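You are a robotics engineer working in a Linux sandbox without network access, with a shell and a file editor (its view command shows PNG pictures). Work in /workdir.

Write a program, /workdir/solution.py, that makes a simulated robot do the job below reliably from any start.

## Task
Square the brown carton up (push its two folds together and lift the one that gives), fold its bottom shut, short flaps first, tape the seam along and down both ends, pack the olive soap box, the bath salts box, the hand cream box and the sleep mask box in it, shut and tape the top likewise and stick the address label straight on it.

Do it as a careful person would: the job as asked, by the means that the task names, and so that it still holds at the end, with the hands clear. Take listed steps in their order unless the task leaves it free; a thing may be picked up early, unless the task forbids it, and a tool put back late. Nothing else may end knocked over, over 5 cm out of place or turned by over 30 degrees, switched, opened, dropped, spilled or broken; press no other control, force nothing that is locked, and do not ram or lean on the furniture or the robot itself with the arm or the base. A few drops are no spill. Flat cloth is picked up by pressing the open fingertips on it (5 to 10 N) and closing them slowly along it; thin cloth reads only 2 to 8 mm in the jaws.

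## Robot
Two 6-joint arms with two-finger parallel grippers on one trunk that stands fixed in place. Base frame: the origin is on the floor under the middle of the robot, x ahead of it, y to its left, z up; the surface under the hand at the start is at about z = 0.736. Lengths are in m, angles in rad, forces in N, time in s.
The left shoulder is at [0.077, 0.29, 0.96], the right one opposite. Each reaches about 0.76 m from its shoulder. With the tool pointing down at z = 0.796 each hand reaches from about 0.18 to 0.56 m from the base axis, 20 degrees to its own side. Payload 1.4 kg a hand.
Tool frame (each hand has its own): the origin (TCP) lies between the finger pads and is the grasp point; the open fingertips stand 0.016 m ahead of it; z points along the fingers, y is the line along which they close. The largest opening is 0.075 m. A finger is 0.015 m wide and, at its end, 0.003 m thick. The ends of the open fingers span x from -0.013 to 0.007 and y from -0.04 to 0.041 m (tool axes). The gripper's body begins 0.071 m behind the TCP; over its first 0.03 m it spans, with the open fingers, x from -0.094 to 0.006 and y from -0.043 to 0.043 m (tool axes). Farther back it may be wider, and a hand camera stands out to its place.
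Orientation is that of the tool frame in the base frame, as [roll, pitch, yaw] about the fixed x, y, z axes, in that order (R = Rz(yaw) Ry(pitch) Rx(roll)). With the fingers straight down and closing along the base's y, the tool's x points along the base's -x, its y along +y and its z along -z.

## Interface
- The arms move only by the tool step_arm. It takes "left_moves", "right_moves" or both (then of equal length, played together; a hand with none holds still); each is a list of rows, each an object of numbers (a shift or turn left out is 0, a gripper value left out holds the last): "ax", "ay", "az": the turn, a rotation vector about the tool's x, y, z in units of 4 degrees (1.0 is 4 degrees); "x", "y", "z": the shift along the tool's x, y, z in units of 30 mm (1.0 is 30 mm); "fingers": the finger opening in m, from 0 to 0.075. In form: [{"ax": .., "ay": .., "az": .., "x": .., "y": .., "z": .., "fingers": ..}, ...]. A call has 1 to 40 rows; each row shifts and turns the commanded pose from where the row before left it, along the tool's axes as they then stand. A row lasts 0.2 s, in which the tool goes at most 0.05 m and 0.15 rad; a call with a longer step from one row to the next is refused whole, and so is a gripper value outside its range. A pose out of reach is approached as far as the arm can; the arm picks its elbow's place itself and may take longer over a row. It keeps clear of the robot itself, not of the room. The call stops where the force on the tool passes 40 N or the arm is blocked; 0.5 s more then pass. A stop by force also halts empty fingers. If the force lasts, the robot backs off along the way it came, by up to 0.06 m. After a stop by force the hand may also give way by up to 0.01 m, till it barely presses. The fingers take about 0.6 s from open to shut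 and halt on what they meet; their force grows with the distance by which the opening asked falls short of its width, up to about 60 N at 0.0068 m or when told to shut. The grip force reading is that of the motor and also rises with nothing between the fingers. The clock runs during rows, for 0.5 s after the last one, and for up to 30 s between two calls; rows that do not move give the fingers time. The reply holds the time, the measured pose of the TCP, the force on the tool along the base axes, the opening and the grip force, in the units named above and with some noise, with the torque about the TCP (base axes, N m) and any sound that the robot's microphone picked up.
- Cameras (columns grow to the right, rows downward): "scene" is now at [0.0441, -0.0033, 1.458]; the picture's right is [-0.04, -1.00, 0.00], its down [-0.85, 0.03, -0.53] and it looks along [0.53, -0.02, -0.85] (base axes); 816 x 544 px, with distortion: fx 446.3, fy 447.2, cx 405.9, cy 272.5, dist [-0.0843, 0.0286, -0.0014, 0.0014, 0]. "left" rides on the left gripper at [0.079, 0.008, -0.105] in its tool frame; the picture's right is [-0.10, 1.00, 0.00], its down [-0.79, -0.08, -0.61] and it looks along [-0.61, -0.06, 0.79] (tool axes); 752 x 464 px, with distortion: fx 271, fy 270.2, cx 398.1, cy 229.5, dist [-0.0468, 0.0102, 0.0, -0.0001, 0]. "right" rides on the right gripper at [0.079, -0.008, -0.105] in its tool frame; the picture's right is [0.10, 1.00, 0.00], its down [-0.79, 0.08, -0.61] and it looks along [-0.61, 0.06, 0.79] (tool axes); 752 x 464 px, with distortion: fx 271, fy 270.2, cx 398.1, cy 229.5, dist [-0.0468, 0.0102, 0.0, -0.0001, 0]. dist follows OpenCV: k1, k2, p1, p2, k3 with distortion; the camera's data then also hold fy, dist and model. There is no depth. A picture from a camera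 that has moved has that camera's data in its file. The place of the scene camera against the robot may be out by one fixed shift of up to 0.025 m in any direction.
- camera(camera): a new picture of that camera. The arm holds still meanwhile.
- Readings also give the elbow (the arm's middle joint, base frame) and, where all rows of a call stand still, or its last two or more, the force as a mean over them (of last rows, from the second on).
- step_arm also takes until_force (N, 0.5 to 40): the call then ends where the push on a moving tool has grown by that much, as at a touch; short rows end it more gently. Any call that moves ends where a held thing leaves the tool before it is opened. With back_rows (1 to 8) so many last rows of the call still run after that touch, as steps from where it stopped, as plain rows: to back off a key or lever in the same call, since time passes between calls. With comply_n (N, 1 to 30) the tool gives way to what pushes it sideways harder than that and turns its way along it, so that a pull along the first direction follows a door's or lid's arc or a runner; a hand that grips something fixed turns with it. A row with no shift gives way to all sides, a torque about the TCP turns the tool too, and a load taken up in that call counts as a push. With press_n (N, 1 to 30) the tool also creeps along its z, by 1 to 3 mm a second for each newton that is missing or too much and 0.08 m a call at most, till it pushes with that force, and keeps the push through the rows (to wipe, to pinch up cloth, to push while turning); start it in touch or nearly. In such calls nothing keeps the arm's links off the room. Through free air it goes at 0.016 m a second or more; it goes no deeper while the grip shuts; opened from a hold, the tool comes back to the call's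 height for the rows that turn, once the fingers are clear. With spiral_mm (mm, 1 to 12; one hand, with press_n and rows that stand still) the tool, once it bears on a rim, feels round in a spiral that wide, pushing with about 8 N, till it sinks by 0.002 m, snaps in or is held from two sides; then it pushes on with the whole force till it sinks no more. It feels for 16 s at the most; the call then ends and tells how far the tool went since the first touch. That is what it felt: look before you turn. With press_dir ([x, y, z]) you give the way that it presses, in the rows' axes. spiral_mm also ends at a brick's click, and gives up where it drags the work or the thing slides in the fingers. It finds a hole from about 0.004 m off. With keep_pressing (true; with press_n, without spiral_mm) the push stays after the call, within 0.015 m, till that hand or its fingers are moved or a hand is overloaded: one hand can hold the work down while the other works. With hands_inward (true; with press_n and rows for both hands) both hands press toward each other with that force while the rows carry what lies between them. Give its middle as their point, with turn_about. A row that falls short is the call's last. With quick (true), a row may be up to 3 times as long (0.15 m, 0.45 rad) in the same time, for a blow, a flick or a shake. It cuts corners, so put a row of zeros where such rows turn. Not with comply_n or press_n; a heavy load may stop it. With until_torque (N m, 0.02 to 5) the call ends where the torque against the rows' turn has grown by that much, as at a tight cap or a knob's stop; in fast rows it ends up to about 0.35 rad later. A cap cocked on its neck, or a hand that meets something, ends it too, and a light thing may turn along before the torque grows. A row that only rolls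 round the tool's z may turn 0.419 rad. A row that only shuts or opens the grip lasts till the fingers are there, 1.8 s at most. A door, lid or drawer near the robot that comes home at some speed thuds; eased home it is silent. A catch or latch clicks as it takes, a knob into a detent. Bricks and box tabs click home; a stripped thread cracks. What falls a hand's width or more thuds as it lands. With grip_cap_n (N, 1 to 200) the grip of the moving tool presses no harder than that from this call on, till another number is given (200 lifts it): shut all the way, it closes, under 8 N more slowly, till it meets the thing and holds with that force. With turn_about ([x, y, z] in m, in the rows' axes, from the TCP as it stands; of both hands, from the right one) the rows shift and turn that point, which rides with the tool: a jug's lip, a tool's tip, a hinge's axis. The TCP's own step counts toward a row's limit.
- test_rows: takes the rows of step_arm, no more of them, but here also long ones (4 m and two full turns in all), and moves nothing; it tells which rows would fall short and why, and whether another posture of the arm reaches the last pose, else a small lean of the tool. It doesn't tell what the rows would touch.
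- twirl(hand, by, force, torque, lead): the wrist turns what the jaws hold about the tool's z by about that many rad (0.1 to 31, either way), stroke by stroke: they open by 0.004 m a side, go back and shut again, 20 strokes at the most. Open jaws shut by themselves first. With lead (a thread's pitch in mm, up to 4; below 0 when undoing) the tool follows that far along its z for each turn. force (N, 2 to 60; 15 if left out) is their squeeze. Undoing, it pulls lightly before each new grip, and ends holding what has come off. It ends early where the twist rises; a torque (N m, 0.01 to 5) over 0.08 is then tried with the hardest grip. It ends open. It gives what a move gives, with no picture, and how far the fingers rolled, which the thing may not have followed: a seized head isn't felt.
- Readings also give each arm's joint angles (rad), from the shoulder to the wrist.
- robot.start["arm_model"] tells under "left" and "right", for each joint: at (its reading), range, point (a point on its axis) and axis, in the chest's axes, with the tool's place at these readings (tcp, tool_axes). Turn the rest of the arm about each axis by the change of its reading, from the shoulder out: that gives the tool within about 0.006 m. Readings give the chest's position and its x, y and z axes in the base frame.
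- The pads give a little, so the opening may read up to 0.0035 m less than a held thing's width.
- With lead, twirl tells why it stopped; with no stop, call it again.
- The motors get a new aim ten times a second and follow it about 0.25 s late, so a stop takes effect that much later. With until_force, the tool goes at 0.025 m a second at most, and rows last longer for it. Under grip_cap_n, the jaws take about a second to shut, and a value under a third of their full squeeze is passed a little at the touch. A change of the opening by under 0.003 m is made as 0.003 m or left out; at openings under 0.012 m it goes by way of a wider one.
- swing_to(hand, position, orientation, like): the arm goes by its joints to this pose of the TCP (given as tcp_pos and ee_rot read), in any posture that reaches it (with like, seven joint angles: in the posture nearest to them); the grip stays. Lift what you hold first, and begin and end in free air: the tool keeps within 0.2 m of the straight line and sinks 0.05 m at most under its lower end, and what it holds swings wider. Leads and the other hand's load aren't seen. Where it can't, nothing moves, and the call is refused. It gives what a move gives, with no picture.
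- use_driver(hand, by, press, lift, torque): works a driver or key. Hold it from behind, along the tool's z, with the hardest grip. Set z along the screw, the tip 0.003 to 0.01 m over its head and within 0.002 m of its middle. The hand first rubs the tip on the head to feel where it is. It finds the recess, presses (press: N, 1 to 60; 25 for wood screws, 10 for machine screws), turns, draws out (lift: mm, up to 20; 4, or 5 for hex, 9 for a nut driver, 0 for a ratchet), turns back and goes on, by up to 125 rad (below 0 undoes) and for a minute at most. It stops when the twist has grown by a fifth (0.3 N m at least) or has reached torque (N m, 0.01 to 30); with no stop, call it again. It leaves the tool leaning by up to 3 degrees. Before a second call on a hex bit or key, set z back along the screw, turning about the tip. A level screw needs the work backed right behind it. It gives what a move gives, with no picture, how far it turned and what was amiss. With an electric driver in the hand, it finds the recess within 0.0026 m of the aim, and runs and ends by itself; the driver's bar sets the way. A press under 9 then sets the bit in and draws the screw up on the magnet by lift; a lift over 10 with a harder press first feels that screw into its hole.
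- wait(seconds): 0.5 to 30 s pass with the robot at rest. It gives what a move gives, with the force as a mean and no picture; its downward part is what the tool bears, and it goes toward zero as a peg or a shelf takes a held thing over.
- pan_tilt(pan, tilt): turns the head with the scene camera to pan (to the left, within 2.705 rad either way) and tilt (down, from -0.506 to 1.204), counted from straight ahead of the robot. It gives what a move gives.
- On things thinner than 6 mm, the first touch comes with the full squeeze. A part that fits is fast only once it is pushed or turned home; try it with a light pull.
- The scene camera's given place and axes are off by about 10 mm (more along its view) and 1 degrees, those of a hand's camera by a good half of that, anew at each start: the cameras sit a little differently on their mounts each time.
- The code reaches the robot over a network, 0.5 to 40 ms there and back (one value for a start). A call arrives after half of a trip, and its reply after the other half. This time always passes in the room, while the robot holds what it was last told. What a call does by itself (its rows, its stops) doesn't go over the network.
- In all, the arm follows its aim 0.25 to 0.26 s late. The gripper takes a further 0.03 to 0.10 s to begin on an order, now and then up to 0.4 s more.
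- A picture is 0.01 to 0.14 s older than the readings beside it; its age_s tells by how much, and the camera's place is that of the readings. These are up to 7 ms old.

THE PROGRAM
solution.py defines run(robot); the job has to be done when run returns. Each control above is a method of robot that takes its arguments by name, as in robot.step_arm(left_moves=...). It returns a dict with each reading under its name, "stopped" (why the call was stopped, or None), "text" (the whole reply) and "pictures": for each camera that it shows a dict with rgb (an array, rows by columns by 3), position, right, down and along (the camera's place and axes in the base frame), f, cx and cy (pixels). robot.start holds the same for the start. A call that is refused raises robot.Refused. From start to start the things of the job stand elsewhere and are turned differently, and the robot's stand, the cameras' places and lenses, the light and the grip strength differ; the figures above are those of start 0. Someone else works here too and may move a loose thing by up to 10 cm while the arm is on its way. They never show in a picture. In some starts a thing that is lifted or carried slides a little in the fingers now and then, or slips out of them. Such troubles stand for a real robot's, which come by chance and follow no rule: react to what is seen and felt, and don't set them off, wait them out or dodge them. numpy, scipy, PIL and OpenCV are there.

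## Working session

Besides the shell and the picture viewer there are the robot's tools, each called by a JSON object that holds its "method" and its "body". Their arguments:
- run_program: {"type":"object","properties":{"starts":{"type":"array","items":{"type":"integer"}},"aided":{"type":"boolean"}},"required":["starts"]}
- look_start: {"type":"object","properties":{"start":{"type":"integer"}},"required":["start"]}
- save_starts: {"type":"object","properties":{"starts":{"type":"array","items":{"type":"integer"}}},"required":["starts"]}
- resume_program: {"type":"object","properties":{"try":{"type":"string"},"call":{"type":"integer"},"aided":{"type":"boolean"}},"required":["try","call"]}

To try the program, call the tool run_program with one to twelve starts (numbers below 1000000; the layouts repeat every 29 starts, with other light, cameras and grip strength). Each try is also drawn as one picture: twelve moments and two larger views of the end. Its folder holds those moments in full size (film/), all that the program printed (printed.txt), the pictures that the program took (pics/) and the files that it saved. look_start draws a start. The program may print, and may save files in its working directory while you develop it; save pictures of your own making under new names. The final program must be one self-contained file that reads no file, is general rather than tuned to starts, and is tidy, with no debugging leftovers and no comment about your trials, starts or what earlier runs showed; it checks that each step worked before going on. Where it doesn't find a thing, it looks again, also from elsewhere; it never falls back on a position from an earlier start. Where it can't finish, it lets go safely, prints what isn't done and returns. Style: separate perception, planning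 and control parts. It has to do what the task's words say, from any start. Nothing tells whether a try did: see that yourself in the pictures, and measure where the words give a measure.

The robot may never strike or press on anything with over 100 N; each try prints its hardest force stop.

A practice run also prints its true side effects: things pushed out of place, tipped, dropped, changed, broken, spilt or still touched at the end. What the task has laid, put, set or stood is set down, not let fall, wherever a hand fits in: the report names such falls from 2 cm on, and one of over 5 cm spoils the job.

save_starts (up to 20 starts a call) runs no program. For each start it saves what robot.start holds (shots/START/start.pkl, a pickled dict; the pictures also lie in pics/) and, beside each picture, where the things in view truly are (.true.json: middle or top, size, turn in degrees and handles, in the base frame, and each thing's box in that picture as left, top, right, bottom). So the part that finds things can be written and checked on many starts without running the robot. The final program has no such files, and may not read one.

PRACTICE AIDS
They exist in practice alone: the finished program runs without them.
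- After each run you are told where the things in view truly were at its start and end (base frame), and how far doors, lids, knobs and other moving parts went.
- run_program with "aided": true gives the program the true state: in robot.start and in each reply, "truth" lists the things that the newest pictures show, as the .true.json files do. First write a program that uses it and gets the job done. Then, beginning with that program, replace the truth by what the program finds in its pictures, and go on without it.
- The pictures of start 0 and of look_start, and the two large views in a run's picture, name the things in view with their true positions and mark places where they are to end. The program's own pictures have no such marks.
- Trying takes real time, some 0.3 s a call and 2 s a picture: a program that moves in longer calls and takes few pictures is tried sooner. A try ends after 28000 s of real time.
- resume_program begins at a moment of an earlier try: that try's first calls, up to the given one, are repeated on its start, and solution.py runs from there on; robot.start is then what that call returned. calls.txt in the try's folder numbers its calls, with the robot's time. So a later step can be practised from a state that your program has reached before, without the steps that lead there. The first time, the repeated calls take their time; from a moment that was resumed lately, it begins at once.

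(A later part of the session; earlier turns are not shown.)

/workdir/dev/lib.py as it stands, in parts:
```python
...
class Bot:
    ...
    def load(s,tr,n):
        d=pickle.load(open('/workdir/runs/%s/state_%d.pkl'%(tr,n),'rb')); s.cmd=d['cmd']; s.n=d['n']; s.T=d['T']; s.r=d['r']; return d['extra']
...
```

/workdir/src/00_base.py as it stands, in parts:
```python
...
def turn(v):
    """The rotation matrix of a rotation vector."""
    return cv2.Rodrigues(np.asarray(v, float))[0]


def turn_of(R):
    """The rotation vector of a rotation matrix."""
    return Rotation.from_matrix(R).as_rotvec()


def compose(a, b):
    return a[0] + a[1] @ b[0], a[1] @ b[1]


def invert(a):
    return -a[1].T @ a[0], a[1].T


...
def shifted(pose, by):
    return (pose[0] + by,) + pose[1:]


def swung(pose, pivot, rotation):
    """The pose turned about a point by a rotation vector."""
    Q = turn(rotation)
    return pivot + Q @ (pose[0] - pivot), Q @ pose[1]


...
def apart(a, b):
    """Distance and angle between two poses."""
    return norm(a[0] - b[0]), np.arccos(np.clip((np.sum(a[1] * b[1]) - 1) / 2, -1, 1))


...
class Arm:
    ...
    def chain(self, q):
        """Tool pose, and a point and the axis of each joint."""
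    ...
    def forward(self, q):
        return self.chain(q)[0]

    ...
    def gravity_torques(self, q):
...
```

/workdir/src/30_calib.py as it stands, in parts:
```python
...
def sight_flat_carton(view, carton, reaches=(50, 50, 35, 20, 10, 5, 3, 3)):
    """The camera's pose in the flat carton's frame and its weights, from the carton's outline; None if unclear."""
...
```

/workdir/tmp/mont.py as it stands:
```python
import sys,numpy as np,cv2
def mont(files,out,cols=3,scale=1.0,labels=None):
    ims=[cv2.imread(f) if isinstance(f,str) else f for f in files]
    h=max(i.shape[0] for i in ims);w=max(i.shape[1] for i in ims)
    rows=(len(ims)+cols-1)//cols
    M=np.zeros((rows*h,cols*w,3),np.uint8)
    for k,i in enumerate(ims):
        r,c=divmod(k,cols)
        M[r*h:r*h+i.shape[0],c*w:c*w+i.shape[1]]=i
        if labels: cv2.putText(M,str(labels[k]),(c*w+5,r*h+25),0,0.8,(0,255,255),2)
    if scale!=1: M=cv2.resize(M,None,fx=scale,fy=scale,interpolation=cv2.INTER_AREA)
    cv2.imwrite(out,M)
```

{"method": "run_program", "body": {"starts": [18,19,20,21,22,23,24,25,26,27,28], "aided": true}}

```text
start 18: the program ran to its end; ended at 84 s after 53 calls; force stops 0; side effects: none; picture: runs/061_start18/film.png
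truly, at the start (base frame, m): olive soap box middle [0.419, 0.042, 0.763], turned -90.0 degrees; brown carton inside top [0.478, -0.157, 0.831], turned -93.0 degrees; bath salts box middle [0.406, 0.131, 0.769], turned 37.0 degrees; hand cream box middle [0.534, 0.005, 0.763], turned 176.0 degrees; sleep mask box middle [0.633, 0.167, 0.761], turned 4.0 degrees; address label middle [0.649, 0.043, 0.822], turned -93.0 degrees; brown carton left bottom flap middle [0.437, -0.125, 0.756], turned to 0.0 degrees (shut 90.0, open 0.0); brown carton front bottom flap middle [0.432, -0.154, 0.749], turned to 0.0 degrees (shut 90.0, open 0.0); brown carton back bottom flap middle [0.422, -0.314, 0.758], turned to 0.0 degrees (shut 90.0, open 0.0); brown carton left wall middle [0.524, -0.13, 0.756], turned to 2.0 degrees (shut 90.0, open 0.0); brown carton right bottom flap middle [0.425, -0.344, 0.752], turned to -0.0 degrees (shut 90.0, open 0.0); twine spool middle [0.529, 0.301, 0.793], turned -93.0 degrees; brown carton back wall middle [0.514, -0.319, 0.758], turned to 178.0 degrees (shut 90.0, open 0.0); brown carton left top flap middle [0.612, -0.135, 0.756], turned to 0.0 degrees (shut 90.0, open 0.0); brown carton front top flap middle [0.614, -0.165, 0.749], turned to 0.0 degrees (shut 90.0, open 0.0); brown carton back top flap middle [0.605, -0.324, 0.758], turned to 0.0 degrees (shut 90.0, open 0.0)
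truly, at the end (base frame, m): olive soap box middle [0.419, 0.042, 0.763], turned -90.0 degrees; brown carton inside top [0.478, -0.157, 0.831], turned -93.0 degrees; bath salts box middle [0.406, 0.131, 0.769], turned 37.0 degrees; hand cream box middle [0.534, 0.005, 0.763], turned 176.0 degrees; sleep mask box middle [0.633, 0.167, 0.761], turned 4.0 degrees; address label middle [0.649, 0.043, 0.822], turned -93.0 degrees; brown carton right bottom flap middle [0.425, -0.344, 0.752], turned to -0.0 degrees (shut 90.0, open 0.0); brown carton back bottom flap middle [0.422, -0.314, 0.758], turned to 0.0 degrees (shut 90.0, open 0.0); red tape gun middle [0.525, -0.543, 0.776], turned 2.0 degrees; note pad middle [0.458, -0.767, 0.753], turned -101.0 degrees
truly, parts that move: brown carton left bottom flap turns from 90 (shut) to 0 (open) degrees: 0 at the start, 0 to 0 on the way, 0 at the end; brown carton front bottom flap turns from 90 (shut) to 0 (open) degrees: 0 at the start, 0 to 0 on the way, 0 at the end; brown carton back bottom flap turns from 90 (shut) to 0 (open) degrees: 0 at the start, 0 to 0 on the way, 0 at the end; brown carton left wall turns from 90 (shut) to 0 (open) degrees: 2 at the start, 2 to 2 on the way, 2 at the end; brown carton right bottom flap turns from 90 (shut) to 0 (open) degrees: -0 at the start, -0 to -0 on the way, -0 at the end; brown carton back wall turns from 90 (shut) to 0 (open) degrees: 178 at the start, 178 to 178 on the way, 178 at the end; brown carton left top flap turns from 90 (shut) to 0 (open) degrees: 0 at the start, 0 to 0 on the way, 0 at the end; brown carton front top flap turns from 90 (shut) to 0 (open) degrees: 0 at the start, 0 to 0 on the way, 0 at the end
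8 3 1 8 3 1 SNAP seen call 52
cpu 2

start 19: the program ran to its end; ended at 82 s after 53 calls; force stops 0; side effects: none; picture: runs/061_start19/film.png
truly, at the start (base frame, m): brown carton middle [0.496, -0.153, 0.743], turned -82.0 degrees; olive soap box middle [0.31, -0.01, 0.755], turned -136.0 degrees; brown carton inside top [0.452, -0.159, 0.825], turned -82.0 degrees; bath salts box middle [0.325, 0.211, 0.76], turned -165.0 degrees; hand cream box middle [0.438, 0.073, 0.755], turned 118.0 degrees; sleep mask box middle [0.469, 0.191, 0.754], turned 78.0 degrees; address label middle [0.565, 0.083, 0.817], turned -95.0 degrees; twine spool middle [0.414, 0.305, 0.782], turned -90.0 degrees; brown carton left bottom flap middle [0.406, -0.135, 0.75], turned to 0.0 degrees (shut 90.0, open 0.0); brown carton front bottom flap middle [0.406, -0.166, 0.743], turned to 0.0 degrees (shut 90.0, open 0.0); brown carton left wall middle [0.492, -0.123, 0.75], turned to 2.0 degrees (shut 90.0, open 0.0); brown carton back bottom flap middle [0.429, -0.324, 0.753], turned to 0.0 degrees (shut 90.0, open 0.0); brown carton back wall middle [0.519, -0.311, 0.753], turned to 178.0 degrees (shut 90.0, open 0.0); brown carton left top flap middle [0.579, -0.11, 0.75], turned to 0.0 degrees (shut 90.0, open 0.0); brown carton front top flap middle [0.587, -0.139, 0.743], turned to 0.0 degrees (shut 90.0, open 0.0); toilet roll middle [0.634, 0.296, 0.791], turned 90.0 degrees
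truly, at the end (base frame, m): brown carton middle [0.496, -0.153, 0.743], turned -82.0 degrees; bath salts box middle [0.325, 0.211, 0.76], turned -165.0 degrees; hand cream box middle [0.438, 0.073, 0.755], turned 118.0 degrees; sleep mask box middle [0.469, 0.191, 0.754], turned 78.0 degrees; address label middle [0.565, 0.083, 0.817], turned -95.0 degrees; twine spool middle [0.414, 0.305, 0.782], turned -90.0 degrees; red tape gun middle [0.462, -0.536, 0.77], turned -1.0 degrees; note pad middle [0.407, -0.765, 0.747], turned -98.0 degrees; brown carton right bottom flap middle [0.437, -0.353, 0.746], turned to -0.0 degrees (shut 90.0, open 0.0); brown carton back bottom flap middle [0.429, -0.324, 0.753], turned to 0.0 degrees (shut 90.0, open 0.0)
truly, parts that move: brown carton left bottom flap turns from 90 (shut) to 0 (open) degrees: 0 at the start, 0 to 0 on the way, 0 at the end; brown carton front bottom flap turns from 90 (shut) to 0 (open) degrees: 0 at the start, 0 to 0 on the way, 0 at the end; brown carton left wall turns from 90 (shut) to 0 (open) degrees: 2 at the start, 2 to 2 on the way, 2 at the end; brown carton back bottom flap turns from 90 (shut) to 0 (open) degrees: 0 at the start, 0 to 0 on the way, 0 at the end; brown carton back wall turns from 90 (shut) to 0 (open) degrees: 178 at the start, 178 to 178 on the way, 178 at the end; brown carton left top flap turns from 90 (shut) to 0 (open) degrees: 0 at the start, 0 to 0 on the way, 0 at the end; brown carton front top flap turns from 90 (shut) to 0 (open) degrees: 0 at the start, 0 to 0 on the way, 0 at the end; brown carton back top flap turns from 90 (shut) to 0 (open) degrees: 0 at the start, 0 to 0 on the way, 0 at the end
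8 3 1 8 3 1 SNAP seen call 52
cpu 2

start 20: the program ran to its end; ended at 83 s after 53 calls; force stops 0; side effects: none; picture: runs/061_start20/film.png
truly, at the start (base frame, m): brown carton middle [0.466, -0.139, 0.736], turned -92.0 degrees; olive soap box middle [0.479, 0.021, 0.749], turned 20.0 degrees; brown carton inside top [0.421, -0.137, 0.818], turned -92.0 degrees; bath salts box middle [0.316, 0.156, 0.754], turned -100.0 degrees; hand cream box middle [0.355, 0.241, 0.749], turned -4.0 degrees; sleep mask box middle [0.496, 0.174, 0.747], turned -123.0 degrees; address label middle [0.588, 0.067, 0.809], turned -92.0 degrees; brown carton front bottom flap middle [0.374, -0.136, 0.736], turned to 0.0 degrees (shut 90.0, open 0.0); brown carton left bottom flap middle [0.379, -0.106, 0.743], turned to 0.0 degrees (shut 90.0, open 0.0); brown carton back bottom flap middle [0.369, -0.295, 0.745], turned to 0.0 degrees (shut 90.0, open 0.0); brown carton left wall middle [0.467, -0.109, 0.743], turned to 2.0 degrees (shut 90.0, open 0.0); brown carton back wall middle [0.46, -0.299, 0.745], turned to 178.0 degrees (shut 90.0, open 0.0); twine spool middle [0.461, 0.322, 0.781], turned -92.0 degrees; brown carton left top flap middle [0.554, -0.112, 0.743], turned to 0.0 degrees (shut 90.0, open 0.0); brown carton front top flap middle [0.557, -0.142, 0.736], turned to 0.0 degrees (shut 90.0, open 0.0); brown carton back top flap middle [0.551, -0.302, 0.745], turned to 0.0 degrees (shut 90.0, open 0.0)
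truly, at the end (base frame, m): olive soap box middle [0.479, 0.021, 0.749], turned 20.0 degrees; bath salts box middle [0.316, 0.156, 0.754], turned -100.0 degrees; hand cream box middle [0.355, 0.241, 0.749], turned -4.0 degrees; sleep mask box middle [0.496, 0.174, 0.747], turned -123.0 degrees; address label middle [0.588, 0.067, 0.809], turned -92.0 degrees; brown carton right bottom flap middle [0.372, -0.326, 0.739], turned to -0.0 degrees (shut 90.0, open 0.0); brown carton back bottom flap middle [0.369, -0.295, 0.745], turned to 0.0 degrees (shut 90.0, open 0.0); red tape gun middle [0.476, -0.522, 0.763], turned 3.0 degrees; twine spool middle [0.461, 0.322, 0.781], turned -92.0 degrees; note pad middle [0.415, -0.747, 0.74], turned -100.0 degrees; brown carton right wall middle [0.459, -0.329, 0.739], turned to 2.0 degrees (shut 90.0, open 0.0); brown carton back wall middle [0.46, -0.299, 0.745], turned to 178.0 degrees (shut 90.0, open 0.0)
truly, parts that move: brown carton front bottom flap turns from 90 (shut) to 0 (open) degrees: 0 at the start, 0 to 0 on the way, 0 at the end; brown carton left bottom flap turns from 90 (shut) to 0 (open) degrees: 0 at the start, 0 to 0 on the way, 0 at the end; brown carton back bottom flap turns from 90 (shut) to 0 (open) degrees: 0 at the start, 0 to 0 on the way, 0 at the end; brown carton left wall turns from 90 (shut) to 0 (open) degrees: 2 at the start, 2 to 2 on the way, 2 at the end; brown carton back wall turns from 90 (shut) to 0 (open) degrees: 178 at the start, 178 to 178 on the way, 178 at the end; brown carton left top flap turns from 90 (shut) to 0 (open) degrees: 0 at the start, 0 to 0 on the way, 0 at the end; brown carton front top flap turns from 90 (shut) to 0 (open) degrees: 0 at the start, 0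 to 0 on the way, 0 at the end; brown carton back top flap turns from 90 (shut) to 0 (open) degrees: 0 at the start, 0 to 0 on the way, 0 at the end
8 3 1 8 3 1 SNAP seen call 52
cpu 2

start 21: the program ran to its end; ended at 83 s after 53 calls; force stops 0; side effects: none; picture: runs/061_start21/film.png
truly, at the start (base frame, m): olive soap box middle [0.58, 0.342, 0.748], turned 14.0 degrees; brown carton inside top [0.494, -0.031, 0.816], turned -110.0 degrees; bath salts box middle [0.526, 0.207, 0.753], turned -145.0 degrees; hand cream box middle [0.39, 0.181, 0.748], turned -176.0 degrees; sleep mask box middle [0.374, 0.308, 0.745], turned -165.0 degrees; address label middle [0.639, 0.233, 0.807], turned -103.0 degrees; brown carton back bottom flap middle [0.395, -0.165, 0.744], turned to 0.0 degrees (shut 90.0, open 0.0); brown carton front bottom flap middle [0.45, -0.015, 0.734], turned to 0.0 degrees (shut 90.0, open 0.0); brown carton left bottom flap middle [0.464, 0.012, 0.741], turned to 0.0 degrees (shut 90.0, open 0.0); brown carton right bottom flap middle [0.388, -0.195, 0.737], turned to -0.0 degrees (shut 90.0, open 0.0); brown carton back wall middle [0.481, -0.197, 0.744], turned to 178.0 degrees (shut 90.0, open 0.0); brown carton left wall middle [0.546, -0.018, 0.741], turned to 2.0 degrees (shut 90.0, open 0.0); twine spool middle [0.443, 0.446, 0.774], turned -85.0 degrees; brown carton back top flap middle [0.567, -0.228, 0.744], turned to 0.0 degrees (shut 90.0, open 0.0); brown carton front top flap middle [0.621, -0.077, 0.734], turned to 0.0 degrees (shut 90.0, open 0.0); brown carton left top flap middle [0.628, -0.048, 0.741], turned to 0.0 degrees (shut 90.0, open 0.0)
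truly, at the end (base frame, m): olive soap box middle [0.58, 0.342, 0.748], turned 14.0 degrees; bath salts box middle [0.526, 0.207, 0.753], turned -145.0 degrees; hand cream box middle [0.39, 0.181, 0.748], turned -176.0 degrees; sleep mask box middle [0.374, 0.308, 0.745], turned -165.0 degrees; address label middle [0.639, 0.233, 0.807], turned -103.0 degrees; twine spool middle [0.443, 0.446, 0.774], turned -85.0 degrees; note pad middle [0.52, -0.621, 0.738], turned -93.0 degrees
truly, parts that move: brown carton back bottom flap turns from 90 (shut) to 0 (open) degrees: 0 at the start, 0 to 0 on the way, 0 at the end; brown carton front bottom flap turns from 90 (shut) to 0 (open) degrees: 0 at the start, 0 to 0 on the way, 0 at the end; brown carton left bottom flap turns from 90 (shut) to 0 (open) degrees: 0 at the start, 0 to 0 on the way, 0 at the end; brown carton right bottom flap turns from 90 (shut) to 0 (open) degrees: -0 at the start, -0 to -0 on the way, -0 at the end; brown carton back wall turns from 90 (shut) to 0 (open) degrees: 178 at the start, 178 to 178 on the way, 178 at the end; brown carton left wall turns from 90 (shut) to 0 (open) degrees: 2 at the start, 2 to 2 on the way, 2 at the end; brown carton back top flap turns from 90 (shut) to 0 (open) degrees: 0 at the start, 0 to 0 on the way, 0 at the end; brown carton front top flap turns from 90 (shut) to 0 (open) degrees: 0 at the start, 0 to 0 on the way, 0 at the end
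8 3 1 8 3 1 SNAP seen call 52
cpu 1

start 22: the program ran to its end; ended at 75 s after 53 calls; force stops 0; side effects: none; picture: runs/061_start22/film.png
truly, at the start (base frame, m): brown carton middle [0.45, -0.094, 0.739], turned -75.0 degrees; olive soap box middle [0.315, 0.115, 0.753], turned 32.0 degrees; brown carton inside top [0.407, -0.105, 0.821], turned -75.0 degrees; bath salts box middle [0.292, 0.351, 0.759], turned -117.0 degrees; hand cream box middle [0.513, 0.104, 0.753], turned -115.0 degrees; sleep mask box middle [0.419, 0.294, 0.751], turned -97.0 degrees; address label middle [0.609, 0.174, 0.812], turned -98.0 degrees; brown carton left bottom flap middle [0.357, -0.087, 0.746], turned to 0.0 degrees (shut 90.0, open 0.0); brown carton front bottom flap middle [0.361, -0.117, 0.739], turned to 0.0 degrees (shut 90.0, open 0.0); brown carton left wall middle [0.442, -0.065, 0.746], turned to 2.0 degrees (shut 90.0, open 0.0); twine spool middle [0.409, 0.414, 0.779], turned -87.0 degrees; brown carton back bottom flap middle [0.402, -0.272, 0.749], turned to 0.0 degrees (shut 90.0, open 0.0); brown carton back wall middle [0.491, -0.249, 0.749], turned to 178.0 degrees (shut 90.0, open 0.0); brown carton left top flap middle [0.527, -0.043, 0.746], turned to 0.0 degrees (shut 90.0, open 0.0); brown carton front top flap middle [0.538, -0.071, 0.739], turned to 0.0 degrees (shut 90.0, open 0.0); label feeder middle [0.634, 0.17, 0.775], turned -98.0 degrees
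truly, at the end (base frame, m): brown carton middle [0.45, -0.094, 0.739], turned -75.0 degrees; olive soap box middle [0.315, 0.115, 0.753], turned 32.0 degrees; brown carton inside top [0.407, -0.105, 0.821], turned -75.0 degrees; bath salts box middle [0.292, 0.351, 0.759], turned -117.0 degrees; hand cream box middle [0.513, 0.104, 0.753], turned -115.0 degrees; sleep mask box middle [0.419, 0.294, 0.751], turned -97.0 degrees; address label middle [0.609, 0.174, 0.812], turned -98.0 degrees; twine spool middle [0.409, 0.414, 0.779], turned -87.0 degrees; note pad middle [0.449, -0.655, 0.743], turned -95.0 degrees; brown carton right bottom flap middle [0.414, -0.3, 0.742], turned to -0.0 degrees (shut 90.0, open 0.0); brown carton back bottom flap middle [0.402, -0.272, 0.749], turned to 0.0 degrees (shut 90.0, open 0.0)
truly, parts that move: brown carton left bottom flap turns from 90 (shut) to 0 (open) degrees: 0 at the start, 0 to 0 on the way, 0 at the end; brown carton front bottom flap turns from 90 (shut) to 0 (open) degrees: 0 at the start, 0 to 0 on the way, 0 at the end; brown carton left wall turns from 90 (shut) to 0 (open) degrees: 2 at the start, 2 to 2 on the way, 2 at the end; brown carton back bottom flap turns from 90 (shut) to 0 (open) degrees: 0 at the start, 0 to 0 on the way, 0 at the end; brown carton back wall turns from 90 (shut) to 0 (open) degrees: 178 at the start, 178 to 178 on the way, 178 at the end; brown carton left top flap turns from 90 (shut) to 0 (open) degrees: 0 at the start, 0 to 0 on the way, 0 at the end; brown carton front top flap turns from 90 (shut) to 0 (open) degrees: 0 at the start, 0 to 0 on the way, 0 at the end; brown carton back top flap turns from 90 (shut) to 0 (open) degrees: 0 at the start, 0 to 0 on the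 way, 0 at the end
8 3 1 8 3 1 SNAP seen call 52
cpu 1

start 23: the program ran to its end; ended at 81 s after 53 calls; force stops 0; side effects: none; picture: runs/061_start23/film.png
truly, at the start (base frame, m): brown carton middle [0.419, -0.157, 0.746], turned -96.0 degrees; olive soap box middle [0.578, 0.234, 0.76], turned -174.0 degrees; brown carton inside top [0.374, -0.152, 0.828], turned -96.0 degrees; bath salts box middle [0.369, 0.178, 0.765], turned -139.0 degrees; hand cream box middle [0.48, 0.078, 0.76], turned -77.0 degrees; sleep mask box middle [0.472, 0.208, 0.758], turned -81.0 degrees; address label middle [0.614, 0.079, 0.819], turned -89.0 degrees; brown carton left bottom flap middle [0.335, -0.117, 0.753], turned to 0.0 degrees (shut 90.0, open 0.0); brown carton front bottom flap middle [0.328, -0.147, 0.746], turned to 0.0 degrees (shut 90.0, open 0.0); brown carton left wall middle [0.422, -0.127, 0.753], turned to 2.0 degrees (shut 90.0, open 0.0); brown carton back bottom flap middle [0.31, -0.306, 0.756], turned to 0.0 degrees (shut 90.0, open 0.0); twine spool middle [0.484, 0.337, 0.788], turned -92.0 degrees; brown carton left top flap middle [0.509, -0.137, 0.753], turned to 0.0 degrees (shut 90.0, open 0.0); brown carton back wall middle [0.401, -0.316, 0.756], turned to 178.0 degrees (shut 90.0, open 0.0); brown carton front top flap middle [0.509, -0.167, 0.746], turned to 0.0 degrees (shut 90.0, open 0.0); brown carton back top flap middle [0.492, -0.326, 0.756], turned to 0.0 degrees (shut 90.0, open 0.0)
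truly, at the end (base frame, m): brown carton middle [0.419, -0.157, 0.746], turned -96.0 degrees; olive soap box middle [0.578, 0.234, 0.76], turned -174.0 degrees; brown carton inside top [0.374, -0.152, 0.828], turned -96.0 degrees; bath salts box middle [0.369, 0.178, 0.765], turned -139.0 degrees; hand cream box middle [0.48, 0.078, 0.76], turned -77.0 degrees; sleep mask box middle [0.472, 0.208, 0.758], turned -81.0 degrees; address label middle [0.614, 0.079, 0.819], turned -89.0 degrees; brown carton right bottom flap middle [0.311, -0.336, 0.749], turned to -0.0 degrees (shut 90.0, open 0.0); brown carton back bottom flap middle [0.31, -0.306, 0.756], turned to 0.0 degrees (shut 90.0, open 0.0); twine spool middle [0.484, 0.337, 0.788], turned -92.0 degrees; note pad middle [0.431, -0.731, 0.75], turned -100.0 degrees; brown carton right wall middle [0.397, -0.346, 0.749], turned to 2.0 degrees (shut 90.0, open 0.0); brown carton back wall middle [0.401, -0.316, 0.756], turned to 178.0 degrees (shut 90.0, open 0.0)
truly, parts that move: brown carton left bottom flap turns from 90 (shut) to 0 (open) degrees: 0 at the start, 0 to 0 on the way, 0 at the end; brown carton front bottom flap turns from 90 (shut) to 0 (open) degrees: 0 at the start, 0 to 0 on the way, 0 at the end; brown carton left wall turns from 90 (shut) to 0 (open) degrees: 2 at the start, 2 to 2 on the way, 2 at the end; brown carton back bottom flap turns from 90 (shut) to 0 (open) degrees: 0 at the start, 0 to 0 on the way, 0 at the end; brown carton left top flap turns from 90 (shut) to 0 (open) degrees: 0 at the start, 0 to 0 on the way, 0 at the end; brown carton back wall turns from 90 (shut) to 0 (open) degrees: 178 at the start, 178 to 178 on the way, 178 at the end; brown carton front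 top flap turns from 90 (shut) to 0 (open) degrees: 0 at the start, 0 to 0 on the way, 0 at the end; brown carton back top flap turns from 90 (shut) to 0 (open) degrees: 0 at the start, 0 to 0 on the way, 0 at the end
8 3 1 8 3 1 SNAP seen call 52
cpu 2

start 24: the program ran to its end; ended at 81 s after 53 calls; force stops 0; side effects: none; picture: runs/061_start24/film.png
truly, at the start (base frame, m): brown carton middle [0.478, -0.053, 0.74], turned -90.0 degrees; olive soap box middle [0.36, 0.19, 0.752], turned -108.0 degrees; brown carton inside top [0.433, -0.053, 0.821], turned -90.0 degrees; bath salts box middle [0.41, 0.337, 0.757], turned -178.0 degrees; hand cream box middle [0.483, 0.135, 0.752], turned -180.0 degrees; sleep mask box middle [0.51, 0.289, 0.75], turned -109.0 degrees; address label middle [0.593, 0.156, 0.813], turned -90.0 degrees; brown carton left bottom flap middle [0.39, -0.023, 0.746], turned to 0.0 degrees (shut 90.0, open 0.0); brown carton front bottom flap middle [0.386, -0.053, 0.74], turned to 0.0 degrees (shut 90.0, open 0.0); brown carton left wall middle [0.478, -0.023, 0.746], turned to 2.0 degrees (shut 90.0, open 0.0); brown carton back bottom flap middle [0.386, -0.213, 0.749], turned to 0.0 degrees (shut 90.0, open 0.0); twine spool middle [0.459, 0.407, 0.784], turned -90.0 degrees; brown carton right bottom flap middle [0.39, -0.243, 0.743], turned to -0.0 degrees (shut 90.0, open 0.0); brown carton back wall middle [0.477, -0.213, 0.749], turned to 178.0 degrees (shut 90.0, open 0.0); brown carton left top flap middle [0.565, -0.024, 0.746], turned to 0.0 degrees (shut 90.0, open 0.0); brown carton front top flap middle [0.569, -0.054, 0.74], turned to 0.0 degrees (shut 90.0, open 0.0)
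truly, at the end (base frame, m): brown carton middle [0.478, -0.053, 0.74], turned -90.0 degrees; olive soap box middle [0.36, 0.19, 0.752], turned -108.0 degrees; bath salts box middle [0.41, 0.337, 0.757], turned -178.0 degrees; hand cream box middle [0.483, 0.135, 0.752], turned -180.0 degrees; sleep mask box middle [0.51, 0.289, 0.75], turned -109.0 degrees; address label middle [0.593, 0.156, 0.813], turned -90.0 degrees; twine spool middle [0.459, 0.407, 0.784], turned -90.0 degrees; note pad middle [0.446, -0.663, 0.744], turned -98.0 degrees
truly, parts that move: brown carton left bottom flap turns from 90 (shut) to 0 (open) degrees: 0 at the start, 0 to 0 on the way, 0 at the end; brown carton front bottom flap turns from 90 (shut) to 0 (open) degrees: 0 at the start, 0 to 0 on the way, 0 at the end; brown carton left wall turns from 90 (shut) to 0 (open) degrees: 2 at the start, 2 to 2 on the way, 2 at the end; brown carton back bottom flap turns from 90 (shut) to 0 (open) degrees: 0 at the start, 0 to 0 on the way, 0 at the end; brown carton right bottom flap turns from 90 (shut) to 0 (open) degrees: -0 at the start, -0 to -0 on the way, -0 at the end; brown carton back wall turns from 90 (shut) to 0 (open) degrees: 178 at the start, 178 to 178 on the way, 178 at the end; brown carton left top flap turns from 90 (shut) to 0 (open) degrees: 0 at the start, 0 to 0 on the way, 0 at the end; brown carton front top flap turns from 90 (shut) to 0 (open) degrees: 0 at the start, 0 to 0 on the way, 0 at the end
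8 3 1 8 3 1 SNAP seen call 52
cpu 2

start 25: the program ran to its end; ended at 84 s after 53 calls; force stops 0; side effects: none; picture: runs/061_start25/film.png
truly, at the start (base frame, m): brown carton middle [0.487, -0.22, 0.74], turned -94.0 degrees; olive soap box middle [0.563, 0.197, 0.753], turned 105.0 degrees; brown carton inside top [0.443, -0.217, 0.822], turned -94.0 degrees; bath salts box middle [0.373, 0.178, 0.757], turned 139.0 degrees; hand cream box middle [0.371, -0.016, 0.753], turned 111.0 degrees; sleep mask box middle [0.491, 0.033, 0.751], turned -90.0 degrees; address label middle [0.591, 0.002, 0.814], turned -100.0 degrees; brown carton left bottom flap middle [0.402, -0.184, 0.747], turned to 0.0 degrees (shut 90.0, open 0.0); brown carton front bottom flap middle [0.396, -0.214, 0.74], turned to 0.0 degrees (shut 90.0, open 0.0); brown carton left wall middle [0.489, -0.19, 0.747], turned to 2.0 degrees (shut 90.0, open 0.0); brown carton back bottom flap middle [0.386, -0.374, 0.75], turned to 0.0 degrees (shut 90.0, open 0.0); brown carton back wall middle [0.477, -0.379, 0.75], turned to 178.0 degrees (shut 90.0, open 0.0); brown carton left top flap middle [0.576, -0.195, 0.747], turned to 0.0 degrees (shut 90.0, open 0.0); brown carton front top flap middle [0.578, -0.226, 0.74], turned to 0.0 degrees (shut 90.0, open 0.0); twine spool middle [0.478, 0.276, 0.783], turned -93.0 degrees; brown carton back top flap middle [0.568, -0.385, 0.75], turned to 0.0 degrees (shut 90.0, open 0.0)
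truly, at the end (base frame, m): brown carton middle [0.487, -0.22, 0.74], turned -94.0 degrees; olive soap box middle [0.563, 0.197, 0.753], turned 105.0 degrees; bath salts box middle [0.373, 0.178, 0.757], turned 139.0 degrees; hand cream box middle [0.371, -0.016, 0.753], turned 111.0 degrees; sleep mask box middle [0.491, 0.033, 0.751], turned -90.0 degrees; address label middle [0.591, 0.002, 0.814], turned -100.0 degrees; brown carton right bottom flap middle [0.388, -0.404, 0.743], turned to -0.0 degrees (shut 90.0, open 0.0); brown carton back bottom flap middle [0.386, -0.374, 0.75], turned to 0.0 degrees (shut 90.0, open 0.0); red tape gun middle [0.49, -0.585, 0.768], turned -9.0 degrees; note pad middle [0.405, -0.791, 0.745], turned -101.0 degrees; brown carton back wall middle [0.477, -0.379, 0.75], turned to 178.0 degrees (shut 90.0, open 0.0); twine spool middle [0.478, 0.276, 0.783], turned -93.0 degrees
truly, parts that move: brown carton left bottom flap turns from 90 (shut) to 0 (open) degrees: 0 at the start, 0 to 0 on the way, 0 at the end; brown carton front bottom flap turns from 90 (shut) to 0 (open) degrees: 0 at the start, 0 to 0 on the way, 0 at the end; brown carton left wall turns from 90 (shut) to 0 (open) degrees: 2 at the start, 2 to 2 on the way, 2 at the end; brown carton back bottom flap turns from 90 (shut) to 0 (open) degrees: 0 at the start, 0 to 0 on the way, 0 at the end; brown carton back wall turns from 90 (shut) to 0 (open) degrees: 178 at the start, 178 to 178 on the way, 178 at the end; brown carton left top flap turns from 90 (shut) to 0 (open) degrees: 0 at the start, 0 to 0 on the way, 0 at the end; brown carton front top flap turns from 90 (shut) to 0 (open) degrees: 0 at the start, 0 to 0 on the way, 0 at the end; brown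 carton back top flap turns from 90 (shut) to 0 (open) degrees: 0 at the start, 0 to 0 on the way, 0 at the end
8 3 1 8 3 1 SNAP seen call 52
cpu 2

start 26: the program ran to its end; ended at 86 s after 53 calls; force stops 0; side effects: none; picture: runs/061_start26/film.png
truly, at the start (base frame, m): brown carton middle [0.463, -0.106, 0.735], turned -90.0 degrees; olive soap box middle [0.316, 0.056, 0.748], turned -87.0 degrees; brown carton inside top [0.419, -0.106, 0.817], turned -90.0 degrees; bath salts box middle [0.342, 0.287, 0.753], turned 131.0 degrees; hand cream box middle [0.391, 0.167, 0.748], turned -179.0 degrees; sleep mask box middle [0.483, 0.236, 0.746], turned 81.0 degrees; address label middle [0.589, 0.086, 0.808], turned -99.0 degrees; brown carton left bottom flap middle [0.376, -0.076, 0.742], turned to 0.0 degrees (shut 90.0, open 0.0); twine spool middle [0.429, 0.353, 0.777], turned -88.0 degrees; brown carton front bottom flap middle [0.372, -0.106, 0.735], turned to 0.0 degrees (shut 90.0, open 0.0); brown carton left wall middle [0.463, -0.076, 0.742], turned to 2.0 degrees (shut 90.0, open 0.0); label feeder middle [0.614, 0.082, 0.771], turned -99.0 degrees; brown carton back bottom flap middle [0.372, -0.266, 0.745], turned to 0.0 degrees (shut 90.0, open 0.0); brown carton back wall middle [0.464, -0.266, 0.745], turned to 178.0 degrees (shut 90.0, open 0.0); brown carton left top flap middle [0.551, -0.076, 0.742], turned to 0.0 degrees (shut 90.0, open 0.0); toilet roll middle [0.649, 0.351, 0.782], turned 92.0 degrees
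truly, at the end (base frame, m): olive soap box middle [0.316, 0.056, 0.748], turned -87.0 degrees; bath salts box middle [0.342, 0.287, 0.753], turned 131.0 degrees; hand cream box middle [0.391, 0.167, 0.748], turned -179.0 degrees; sleep mask box middle [0.483, 0.236, 0.746], turned 81.0 degrees; address label middle [0.589, 0.086, 0.808], turned -99.0 degrees; twine spool middle [0.429, 0.353, 0.777], turned -88.0 degrees; brown carton right bottom flap middle [0.376, -0.296, 0.738], turned to -0.0 degrees (shut 90.0, open 0.0); note pad middle [0.456, -0.717, 0.739], turned -96.0 degrees; brown carton back bottom flap middle [0.372, -0.266, 0.745], turned to 0.0 degrees (shut 90.0, open 0.0)
truly, parts that move: brown carton left bottom flap turns from 90 (shut) to 0 (open) degrees: 0 at the start, 0 to 0 on the way, 0 at the end; brown carton front bottom flap turns from 90 (shut) to 0 (open) degrees: 0 at the start, 0 to 0 on the way, 0 at the end; brown carton left wall turns from 90 (shut) to 0 (open) degrees: 2 at the start, 2 to 2 on the way, 2 at the end; brown carton back bottom flap turns from 90 (shut) to 0 (open) degrees: 0 at the start, 0 to 0 on the way, 0 at the end; brown carton back wall turns from 90 (shut) to 0 (open) degrees: 178 at the start, 178 to 178 on the way, 178 at the end; brown carton left top flap turns from 90 (shut) to 0 (open) degrees: 0 at the start, 0 to 0 on the way, 0 at the end; brown carton front top flap turns from 90 (shut) to 0 (open) degrees: 0 at the start, 0 to 0 on the way, 0 at the end; brown carton back top flap turns from 90 (shut) to 0 (open) degrees: 0 at the start, 0 to 0 on the way, 0 at the end
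8 3 1 8 3 1 SNAP seen call 52
cpu 1

start 27: the program ran to its end; ended at 79 s after 53 calls; force stops 0; side effects: none; picture: runs/061_start27/film.png
truly, at the start (base frame, m): brown carton middle [0.491, -0.218, 0.735], turned -114.0 degrees; olive soap box middle [0.293, 0.009, 0.75], turned -36.0 degrees; brown carton inside top [0.45, -0.2, 0.817], turned -114.0 degrees; bath salts box middle [0.297, 0.198, 0.755], turned 178.0 degrees; hand cream box middle [0.438, 0.024, 0.75], turned -84.0 degrees; sleep mask box middle [0.428, 0.132, 0.747], turned 9.0 degrees; address label middle [0.547, 0.047, 0.809], turned -119.0 degrees; brown carton back bottom flap middle [0.343, -0.328, 0.745], turned to 0.0 degrees (shut 90.0, open 0.0); brown carton front bottom flap middle [0.407, -0.181, 0.735], turned to 0.0 degrees (shut 90.0, open 0.0); brown carton left bottom flap middle [0.422, -0.155, 0.742], turned to 0.0 degrees (shut 90.0, open 0.0); twine spool middle [0.396, 0.257, 0.779], turned -91.0 degrees; brown carton back wall middle [0.427, -0.364, 0.745], turned to 178.0 degrees (shut 90.0, open 0.0); brown carton left wall middle [0.503, -0.19, 0.742], turned to 2.0 degrees (shut 90.0, open 0.0); brown carton back top flap middle [0.511, -0.401, 0.745], turned to 0.0 degrees (shut 90.0, open 0.0); brown carton front top flap middle [0.574, -0.254, 0.735], turned to 0.0 degrees (shut 90.0, open 0.0); brown carton left top flap middle [0.583, -0.225, 0.742], turned to 0.0 degrees (shut 90.0, open 0.0)
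truly, at the end (base frame, m): olive soap box middle [0.293, 0.009, 0.75], turned -36.0 degrees; bath salts box middle [0.297, 0.198, 0.755], turned 178.0 degrees; hand cream box middle [0.438, 0.024, 0.75], turned -84.0 degrees; sleep mask box middle [0.428, 0.132, 0.747], turned 9.0 degrees; address label middle [0.547, 0.047, 0.809], turned -119.0 degrees; brown carton right bottom flap middle [0.335, -0.357, 0.738], turned to -0.0 degrees (shut 90.0, open 0.0); brown carton back bottom flap middle [0.343, -0.328, 0.745], turned to 0.0 degrees (shut 90.0, open 0.0); brown carton right wall middle [0.415, -0.392, 0.738], turned to 2.0 degrees (shut 90.0, open 0.0); twine spool middle [0.396, 0.257, 0.779], turned -91.0 degrees; brown carton back wall middle [0.427, -0.364, 0.745], turned to 178.0 degrees (shut 90.0, open 0.0); note pad middle [0.361, -0.812, 0.739], turned -99.0 degrees; brown carton right top flap middle [0.495, -0.427, 0.738], turned to -0.0 degrees (shut 90.0, open 0.0); red tape gun middle [0.512, -0.595, 0.762], turned 0.0 degrees
truly, parts that move: brown carton back bottom flap turns from 90 (shut) to 0 (open) degrees: 0 at the start, 0 to 0 on the way, 0 at the end; brown carton front bottom flap turns from 90 (shut) to 0 (open) degrees: 0 at the start, 0 to 0 on the way, 0 at the end; brown carton left bottom flap turns from 90 (shut) to 0 (open) degrees: 0 at the start, 0 to 0 on the way, 0 at the end; brown carton back wall turns from 90 (shut) to 0 (open) degrees: 178 at the start, 178 to 178 on the way, 178 at the end; brown carton left wall turns from 90 (shut) to 0 (open) degrees: 2 at the start, 2 to 2 on the way, 2 at the end; brown carton back top flap turns from 90 (shut) to 0 (open) degrees: 0 at the start, 0 to 0 on the way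, 0 at the end; brown carton front top flap turns from 90 (shut) to 0 (open) degrees: 0 at the start, 0 to 0 on the way, 0 at the end; brown carton left top flap turns from 90 (shut) to 0 (open) degrees: 0 at the start, 0 to 0 on the way, 0 at the end
8 3 1 8 3 1 SNAP seen call 52
cpu 2

start 28: the program ran to its end; ended at 82 s after 53 calls; force stops 0; side effects: none; picture: runs/061_start28/film.png
truly, at the start (base frame, m): brown carton middle [0.471, -0.213, 0.744], turned -80.0 degrees; olive soap box middle [0.5, 0.076, 0.758], turned 79.0 degrees; brown carton inside top [0.427, -0.22, 0.826], turned -80.0 degrees; bath salts box middle [0.37, -0.016, 0.763], turned -117.0 degrees; hand cream box middle [0.474, -0.027, 0.758], turned 146.0 degrees; sleep mask box middle [0.72, 0.098, 0.756], turned 148.0 degrees; address label middle [0.595, -0.009, 0.818], turned -97.0 degrees; brown carton left bottom flap middle [0.379, -0.198, 0.751], turned to 0.0 degrees (shut 90.0, open 0.0); brown carton front bottom flap middle [0.381, -0.228, 0.744], turned to 0.0 degrees (shut 90.0, open 0.0); twine spool middle [0.508, 0.288, 0.789], turned -95.0 degrees; brown carton left wall middle [0.466, -0.183, 0.751], turned to 2.0 degrees (shut 90.0, open 0.0); brown carton back bottom flap middle [0.407, -0.386, 0.754], turned to 0.0 degrees (shut 90.0, open 0.0); brown carton left top flap middle [0.552, -0.168, 0.751], turned to 0.0 degrees (shut 90.0, open 0.0); brown carton front top flap middle [0.561, -0.198, 0.744], turned to 0.0 degrees (shut 90.0, open 0.0); brown carton back wall middle [0.497, -0.37, 0.754], turned to 178.0 degrees (shut 90.0, open 0.0); brown carton back top flap middle [0.588, -0.355, 0.754], turned to 0.0 degrees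 (shut 90.0, open 0.0)
truly, at the end (base frame, m): brown carton middle [0.471, -0.213, 0.744], turned -80.0 degrees; olive soap box middle [0.5, 0.076, 0.758], turned 79.0 degrees; brown carton inside top [0.427, -0.22, 0.826], turned -80.0 degrees; bath salts box middle [0.37, -0.016, 0.763], turned -117.0 degrees; hand cream box middle [0.474, -0.027, 0.758], turned 146.0 degrees; sleep mask box middle [0.72, 0.098, 0.756], turned 148.0 degrees; address label middle [0.595, -0.009, 0.818], turned -97.0 degrees; brown carton right bottom flap middle [0.416, -0.415, 0.747], turned to -0.0 degrees (shut 90.0, open 0.0); brown carton back bottom flap middle [0.407, -0.386, 0.754], turned to 0.0 degrees (shut 90.0, open 0.0); red tape gun middle [0.512, -0.555, 0.771], turned 17.0 degrees; note pad middle [0.414, -0.778, 0.748], turned -103.0 degrees; brown carton back wall middle [0.497, -0.37, 0.754], turned to 178.0 degrees (shut 90.0, open 0.0); brown carton front bottom flap middle [0.381, -0.228, 0.744], turned to 0.0 degrees (shut 90.0, open 0.0)
truly, parts that move: brown carton left bottom flap turns from 90 (shut) to 0 (open) degrees: 0 at the start, 0 to 0 on the way, 0 at the end; brown carton front bottom flap turns from 90 (shut) to 0 (open) degrees: 0 at the start, 0 to 0 on the way, 0 at the end; brown carton left wall turns from 90 (shut) to 0 (open) degrees: 2 at the start, 2 to 2 on the way, 2 at the end; brown carton back bottom flap turns from 90 (shut) to 0 (open) degrees: 0 at the start, 0 to 0 on the way, 0 at the end; brown carton left top flap turns from 90 (shut) to 0 (open) degrees: 0 at the start, 0 to 0 on the way, 0 at the end; brown carton front top flap turns from 90 (shut) to 0 (open) degrees: 0 at the start, 0 to 0 on the way, 0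 at the end; brown carton back wall turns from 90 (shut) to 0 (open) degrees: 178 at the start, 178 to 178 on the way, 178 at the end; brown carton back top flap turns from 90 (shut) to 0 (open) degrees: 0 at the start, 0 to 0 on the way, 0 at the end
8 3 1 8 3 1 SNAP seen call 52
cpu 2
```

```bash
cd /workdir && sed -i "s/max(norm(np.subtract(v.truth\[n\]\['centre'\],T\[n\]\['centre'\])) for v in V if n in v.truth)/max([0]+[norm(np.subtract(v.truth[n]['centre'],T[n]['centre'])) for v in V if n in v.truth])/" tmp/cal.py && time python3 tmp/cal.py
```

```text
 0 tips2 n [2, 9, 10] rms 1.53 err mm [ 1. -4. -1.] yaw 0.2 cpu 6 ['toilet roll']
 1 tips2 n [2, 10, 10] rms 1.43 err mm [-1. -2.  0.] yaw 0.2 cpu 7 ['toilet roll']
 2 tips2 n [2, 11, 8] rms 1.61 err mm [ 0. -5.  0.] yaw -0.1 cpu 6 []
 3 tips2 n [2, 10, 9] rms 1.41 err mm [2. 1. 1.] yaw 0.1 cpu 6 ['toilet roll']
 4 tips2 n [2, 11, 9] rms 1.16 err mm [ 1. -1.  2.] yaw 0.4 cpu 7 ['toilet roll']
 5 tips2 n [2, 10, 10] rms 1.42 err mm [ 0.  4. -0.] yaw 0.1 cpu 7 ['toilet roll']
 6 tips2 n [2, 9, 10] rms 1.43 err mm [-1. -7.  1.] yaw -0.3 cpu 7 ['toilet roll']
 7 tips2 n [2, 9, 8] rms 1.42 err mm [ 3. -3. -0.] yaw 0.4 cpu 6 ['toilet roll']
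 8 tips2 n [2, 11, 10] rms 1.90 err mm [ 3.  2. -1.] yaw 0.0 cpu 7 ['toilet roll']
 9 tips2 n [2, 7, 9] rms 2.97 err mm [ 1.  1. -0.] yaw -0.2 cpu 5 []
10 tips2 n [2, 10, 8] rms 1.40 err mm [-2.  1. -1.] yaw 0.1 cpu 6 ['toilet roll']
11 tips2 n [2, 10, 9] rms 1.42 err mm [-2. -5. -2.] yaw -0.2 cpu 7 ['toilet roll']
12 tips2 n [2, 9, 9] rms 1.38 err mm [ 3.  5. -1.] yaw 0.1 cpu 7 ['toilet roll']
13 tips2 n [2, 9, 10] rms 1.42 err mm [-1. -1.  2.] yaw -0.1 cpu 6 ['toilet roll']
14 tips2 n [2, 10, 9] rms 1.30 err mm [-2. -2.  0.] yaw -0.2 cpu 6 ['toilet roll']
15 tips2 n [2, 10, 10] rms 1.36 err mm [-0.  5. -0.] yaw -0.1 cpu 7 ['toilet roll']
16 tips2 n [2, 10, 10] rms 1.22 err mm [-2.  1.  0.] yaw -0.2 cpu 6 ['toilet roll']
17 tips2 n [2, 9, 10] rms 1.00 err mm [ 2.  2. -0.] yaw 0.4 cpu 6 ['toilet roll']
18 tips2 n [2, 10, 10] rms 1.59 err mm [-2.  3.  0.] yaw 0.0 cpu 7 ['toilet roll']
19 tips2 n [2, 10, 10] rms 1.17 err mm [-3.  1.  0.] yaw -0.4 cpu 7 []
20 tips2 n [2, 10, 10] rms 1.22 err mm [-4.  1.  2.] yaw -0.4 cpu 7 []
21 tips2 n [2, 9, 9] rms 1.40 err mm [-2.  5. -0.] yaw 0.0 cpu 7 ['toilet roll']
22 tips2 n [2, 10, 8] rms 1.08 err mm [-4. -3.  1.] yaw -0.5 cpu 7 ['toilet roll']
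23 tips2 n [2, 9, 9] rms 1.55 err mm [ 2. -3. -1.] yaw 0.5 cpu 7 ['toilet roll']
24 tips2 n [2, 10, 10] rms 2.00 err mm [  1. -12.  -1.] yaw -0.5 cpu 7 []
25 tips2 n [2, 9, 9] rms 1.64 err mm [ 0. -2. -0.] yaw 0.1 cpu 6 ['toilet roll']
26 tips2 n [2, 10, 10] rms 1.90 err mm [-2.  2. -0.] yaw -0.0 cpu 7 ['toilet roll']
27 tips2 n [2, 10, 10] rms 1.23 err mm [-3. -0. -0.] yaw -0.6 cpu 7 ['toilet roll']
28 tips2 n [2, 10, 10] rms 1.25 err mm [-4.  3.  1.] yaw -0.3 cpu 6 ['toilet roll']
brown carton 29 [0.22  0.101 0.004] [0.22  0.101 0.004]
olive soap box 29 [0.07  0.045 0.028] [0.081 0.052 0.032]
bath salts box 29 [0.065 0.042 0.037] [0.076 0.049 0.043]
hand cream box 29 [0.079 0.032 0.028] [0.092 0.037 0.032]
sleep mask box 29 [0.07  0.046 0.024] [0.081 0.054 0.028]
address label 29 [0.076 0.114 0.   ] [0.076 0.114 0.   ]
twine spool 29 [0.059 0.059 0.082] [0.069 0.069 0.095]
red tape gun 29 [0.307 0.125 0.058] [0.307 0.125 0.058]
note pad 29 [0.07  0.097 0.011] [0.075 0.105 0.012]
label feeder 29 [0.12  0.118 0.075] [0.12  0.118 0.075]
leaflet 7 [0.42  0.193 0.265] [0.42  0.193 0.265]
toilet roll 29 [0.124 0.124 0.096] [0.134 0.134 0.104]
real	1m39.935s
user	3m7.982s
sys	0m5.020s
```

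```bash
cd /workdir && sed -i "1i import os;os.environ['OPENBLAS_NUM_THREADS']='1'" dev/dev.py && cat > tmp/cal2.py <<'E'
import sys,time; sys.path.insert(0,'/workdir/dev')
from data import *
def one(s):
    rig,f,V,T=cal(s);S=[(v,sight_flat_carton(v,f,(5,3,3))) for v in V if v.name!='scene'];S=[x for x in S if x[1]]
    L=[pickle.load(open(sdir(s)+'/snap_seen.pkl','rb'))]
    return [dict(h=v.name,q=v.q[v.name],give=v.give[v.name],told=v.told,seen=a,w=w) for v,(a,w) in S],f,rig.home
D=pmap(one);pickle.dump(D,open('/workdir/tmp/sights.pkl','wb'))
E
python3 tmp/cal2.py; cat > tmp/cal3.py <<'E'
import sys,time; sys.path.insert(0,'/workdir/dev')
from data import *
D=pickle.load(open('/workdir/tmp/sights.pkl','rb'))
EX={'none':(0,lambda e,q,t,g:0),
 'flex':(6,lambda e,q,t,g:e*FLEX*t),
 'play':(6,lambda e,q,t,g:e*.005*np.tanh(t/.02)),
 'give':(6,lambda e,q,t,g:e*g*5),
 'gsign':(6,lambda e,q,t,g:e*.004*np.sign(g)),
 'scale':(6,lambda e,q,t,g:e*.01*(q-[0,.3,1.5,1.2,1.57,0])),
 'link':(6,None)}
def fit(s,h,m):
    S,f,home=D[s];S=[x for x in S if x['h']==h];n,fn=EX[m]
    sp=np.r_[rad([0.4, 0.4, 0.4, 2.5, 2.0, 2.5]), 0.02,.02,.02, 0.005, 0.005, 0.007, rad([0.5] * 3),np.ones(n)];sp[0]=.03
    A=NOMINAL[h];tau=[A.gravity_torques(x['q']) for x in S];M=[compose(invert(A.forward(x['q'])),x['told']) for x in S]
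    def mis(z,raw=False):
        x=z*sp;P=[z];E=[]
        for a,t,c in zip(S,tau,M):
            q=a['q']+x[:6]+FLEX*t+a['give']+(fn(x[15:],a['q'],t,a['give']) if fn else 0)
            H=A.forward(q)
            if not fn:
                _,pt,ax=A.chain(q);H=swung(H,pt[0],vec(x[15],x[16],0)*.008);H=shifted(H,.01*(x[17]*(pt[2]-pt[1])+x[18]*(pt[3]-pt[2])))
            H=shifted(H,x[6:9]);C=compose(c,(x[9:12],turn(x[12:15])))
            p,R=compose(invert(f),compose(H,C));P.append(a['w']@np.r_[p-a['seen'][0],turn_of(R@a['seen'][1].T)])
            if raw: E.append(apart(compose(f,compose(a['seen'],invert(C))),H))
        return np.array(E) if raw else np.concatenate(P)
    r=least_squares(mis,np.zeros(len(sp)),loss='soft_l1',f_scale=1.5,max_nfev=15);E=mis(r.x,1)
    return r.cost,np.median(E[:,0])*1000,deg(np.median(E[:,1])),r.x[15:]
def go(m):
    R=[fit(s,h,m) for s in range(0,29,2) for h in HANDS]
    return '%s cost %.1f tcp %.2f ang %.2f mean %s sd %s'%(m,*np.mean([r[:3] for r in R],0),np.round(np.mean([r[3] for r in R],0),2),np.round(np.std([r[3] for r in R],0),2))
print('\n'.join(pmap(go,list(EX))))
E
time python3 tmp/cal3.py
```

```text
none cost 38.9 tcp 1.96 ang 0.36 mean [] sd []
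flex cost 36.7 tcp 1.92 ang 0.34 mean [-0.   -0.04 -0.19  0.   -0.47  0.  ] sd [0.   0.33 0.43 0.39 0.95 0.  ]
play cost 37.3 tcp 1.97 ang 0.35 mean [-0.   -0.57 -0.13  0.09 -0.05  0.  ] sd [0.   0.33 0.35 0.4  0.31 0.  ]
give cost 32.0 tcp 1.73 ang 0.32 mean [ 1.33  0.08 -0.   -0.   -0.11  0.5 ] sd [0.68 0.27 0.3  0.32 0.88 0.7 ]
gsign cost 30.4 tcp 1.76 ang 0.31 mean [ 0.56 -0.01 -0.11 -0.05  0.07  0.27] sd [0.24 0.28 0.28 0.22 0.45 0.36]
scale cost 34.3 tcp 1.89 ang 0.34 mean [-0.28 -0.12 -0.2  -0.12  0.14 -0.14] sd [0.33 0.38 0.28 0.25 0.48 0.11]
link cost 27.8 tcp 1.64 ang 0.27 mean [ 0.02 -1.42 -0.31 -0.32  0.    0.  ] sd [0.47 0.83 0.49 0.37 0.   0.  ]
real	0m24.841s
user	0m42.659s
sys	0m0.059s
```

```bash
cd /workdir && python3 - <<'E'
s=open('tmp/cal3.py').read()
s=s.replace("q=a['q']+x[:6]+FLEX*t+a['give']+","q=a['q']+x[:6]+FLEX*t+a['give']+vec(.0025,0,0,0,0,.0015)*np.sign(a['give'])+").replace("*.008)","*.02)")
s=s[:s.index('def go(m)')]+'''
def go(s):
    R=[fit(s,h,'link') for h in HANDS];return '%d %s cost %s tcp %s'%(s,[np.round(r[3][:2]*20,0).tolist() for r in R],np.round([r[0] for r in R]),np.round([r[1] for r in R],1))
print('\\n'.join(pmap(go,range(16))))
'''
open('tmp/cal4.py','w').write(s)
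E
python3 tmp/cal4.py
```

```text
0 [[2.0, -11.0], [-1.0, -8.0]] cost [17. 26.] tcp [1.3 2. ]
1 [[-2.0, -9.0], [-2.0, -8.0]] cost [16. 24.] tcp [1.2 1.5]
2 [[2.0, -20.0], [-4.0, -6.0]] cost [19. 23.] tcp [1.  1.7]
3 [[-1.0, -21.0], [-3.0, -11.0]] cost [18. 33.] tcp [1.4 2.9]
4 [[2.0, -13.0], [-0.0, -3.0]] cost [13. 22.] tcp [0.9 1.4]
5 [[1.0, -18.0], [-6.0, -14.0]] cost [15. 19.] tcp [1.4 2. ]
6 [[4.0, -19.0], [-2.0, -9.0]] cost [23. 22.] tcp [1.2 1.4]
7 [[0.0, -14.0], [-3.0, -3.0]] cost [35. 24.] tcp [1.9 2.3]
8 [[2.0, -3.0], [8.0, -13.0]] cost [19. 77.] tcp [0.9 2. ]
9 [[7.0, -11.0], [10.0, 5.0]] cost [13. 31.] tcp [2.  2.4]
10 [[1.0, -17.0], [-1.0, -14.0]] cost [13. 22.] tcp [0.8 2.4]
11 [[1.0, 5.0], [2.0, -12.0]] cost [22. 19.] tcp [1.4 1.5]
12 [[2.0, -5.0], [-4.0, -26.0]] cost [13. 25.] tcp [1.1 1.6]
13 [[4.0, -11.0], [-1.0, -14.0]] cost [15. 12.] tcp [1.2 1.3]
14 [[-1.0, -10.0], [-2.0, -18.0]] cost [23. 16.] tcp [1.4 0.9]
15 [[4.0, -11.0], [2.0, -8.0]] cost [21. 35.] tcp [1.2 2.5]
```

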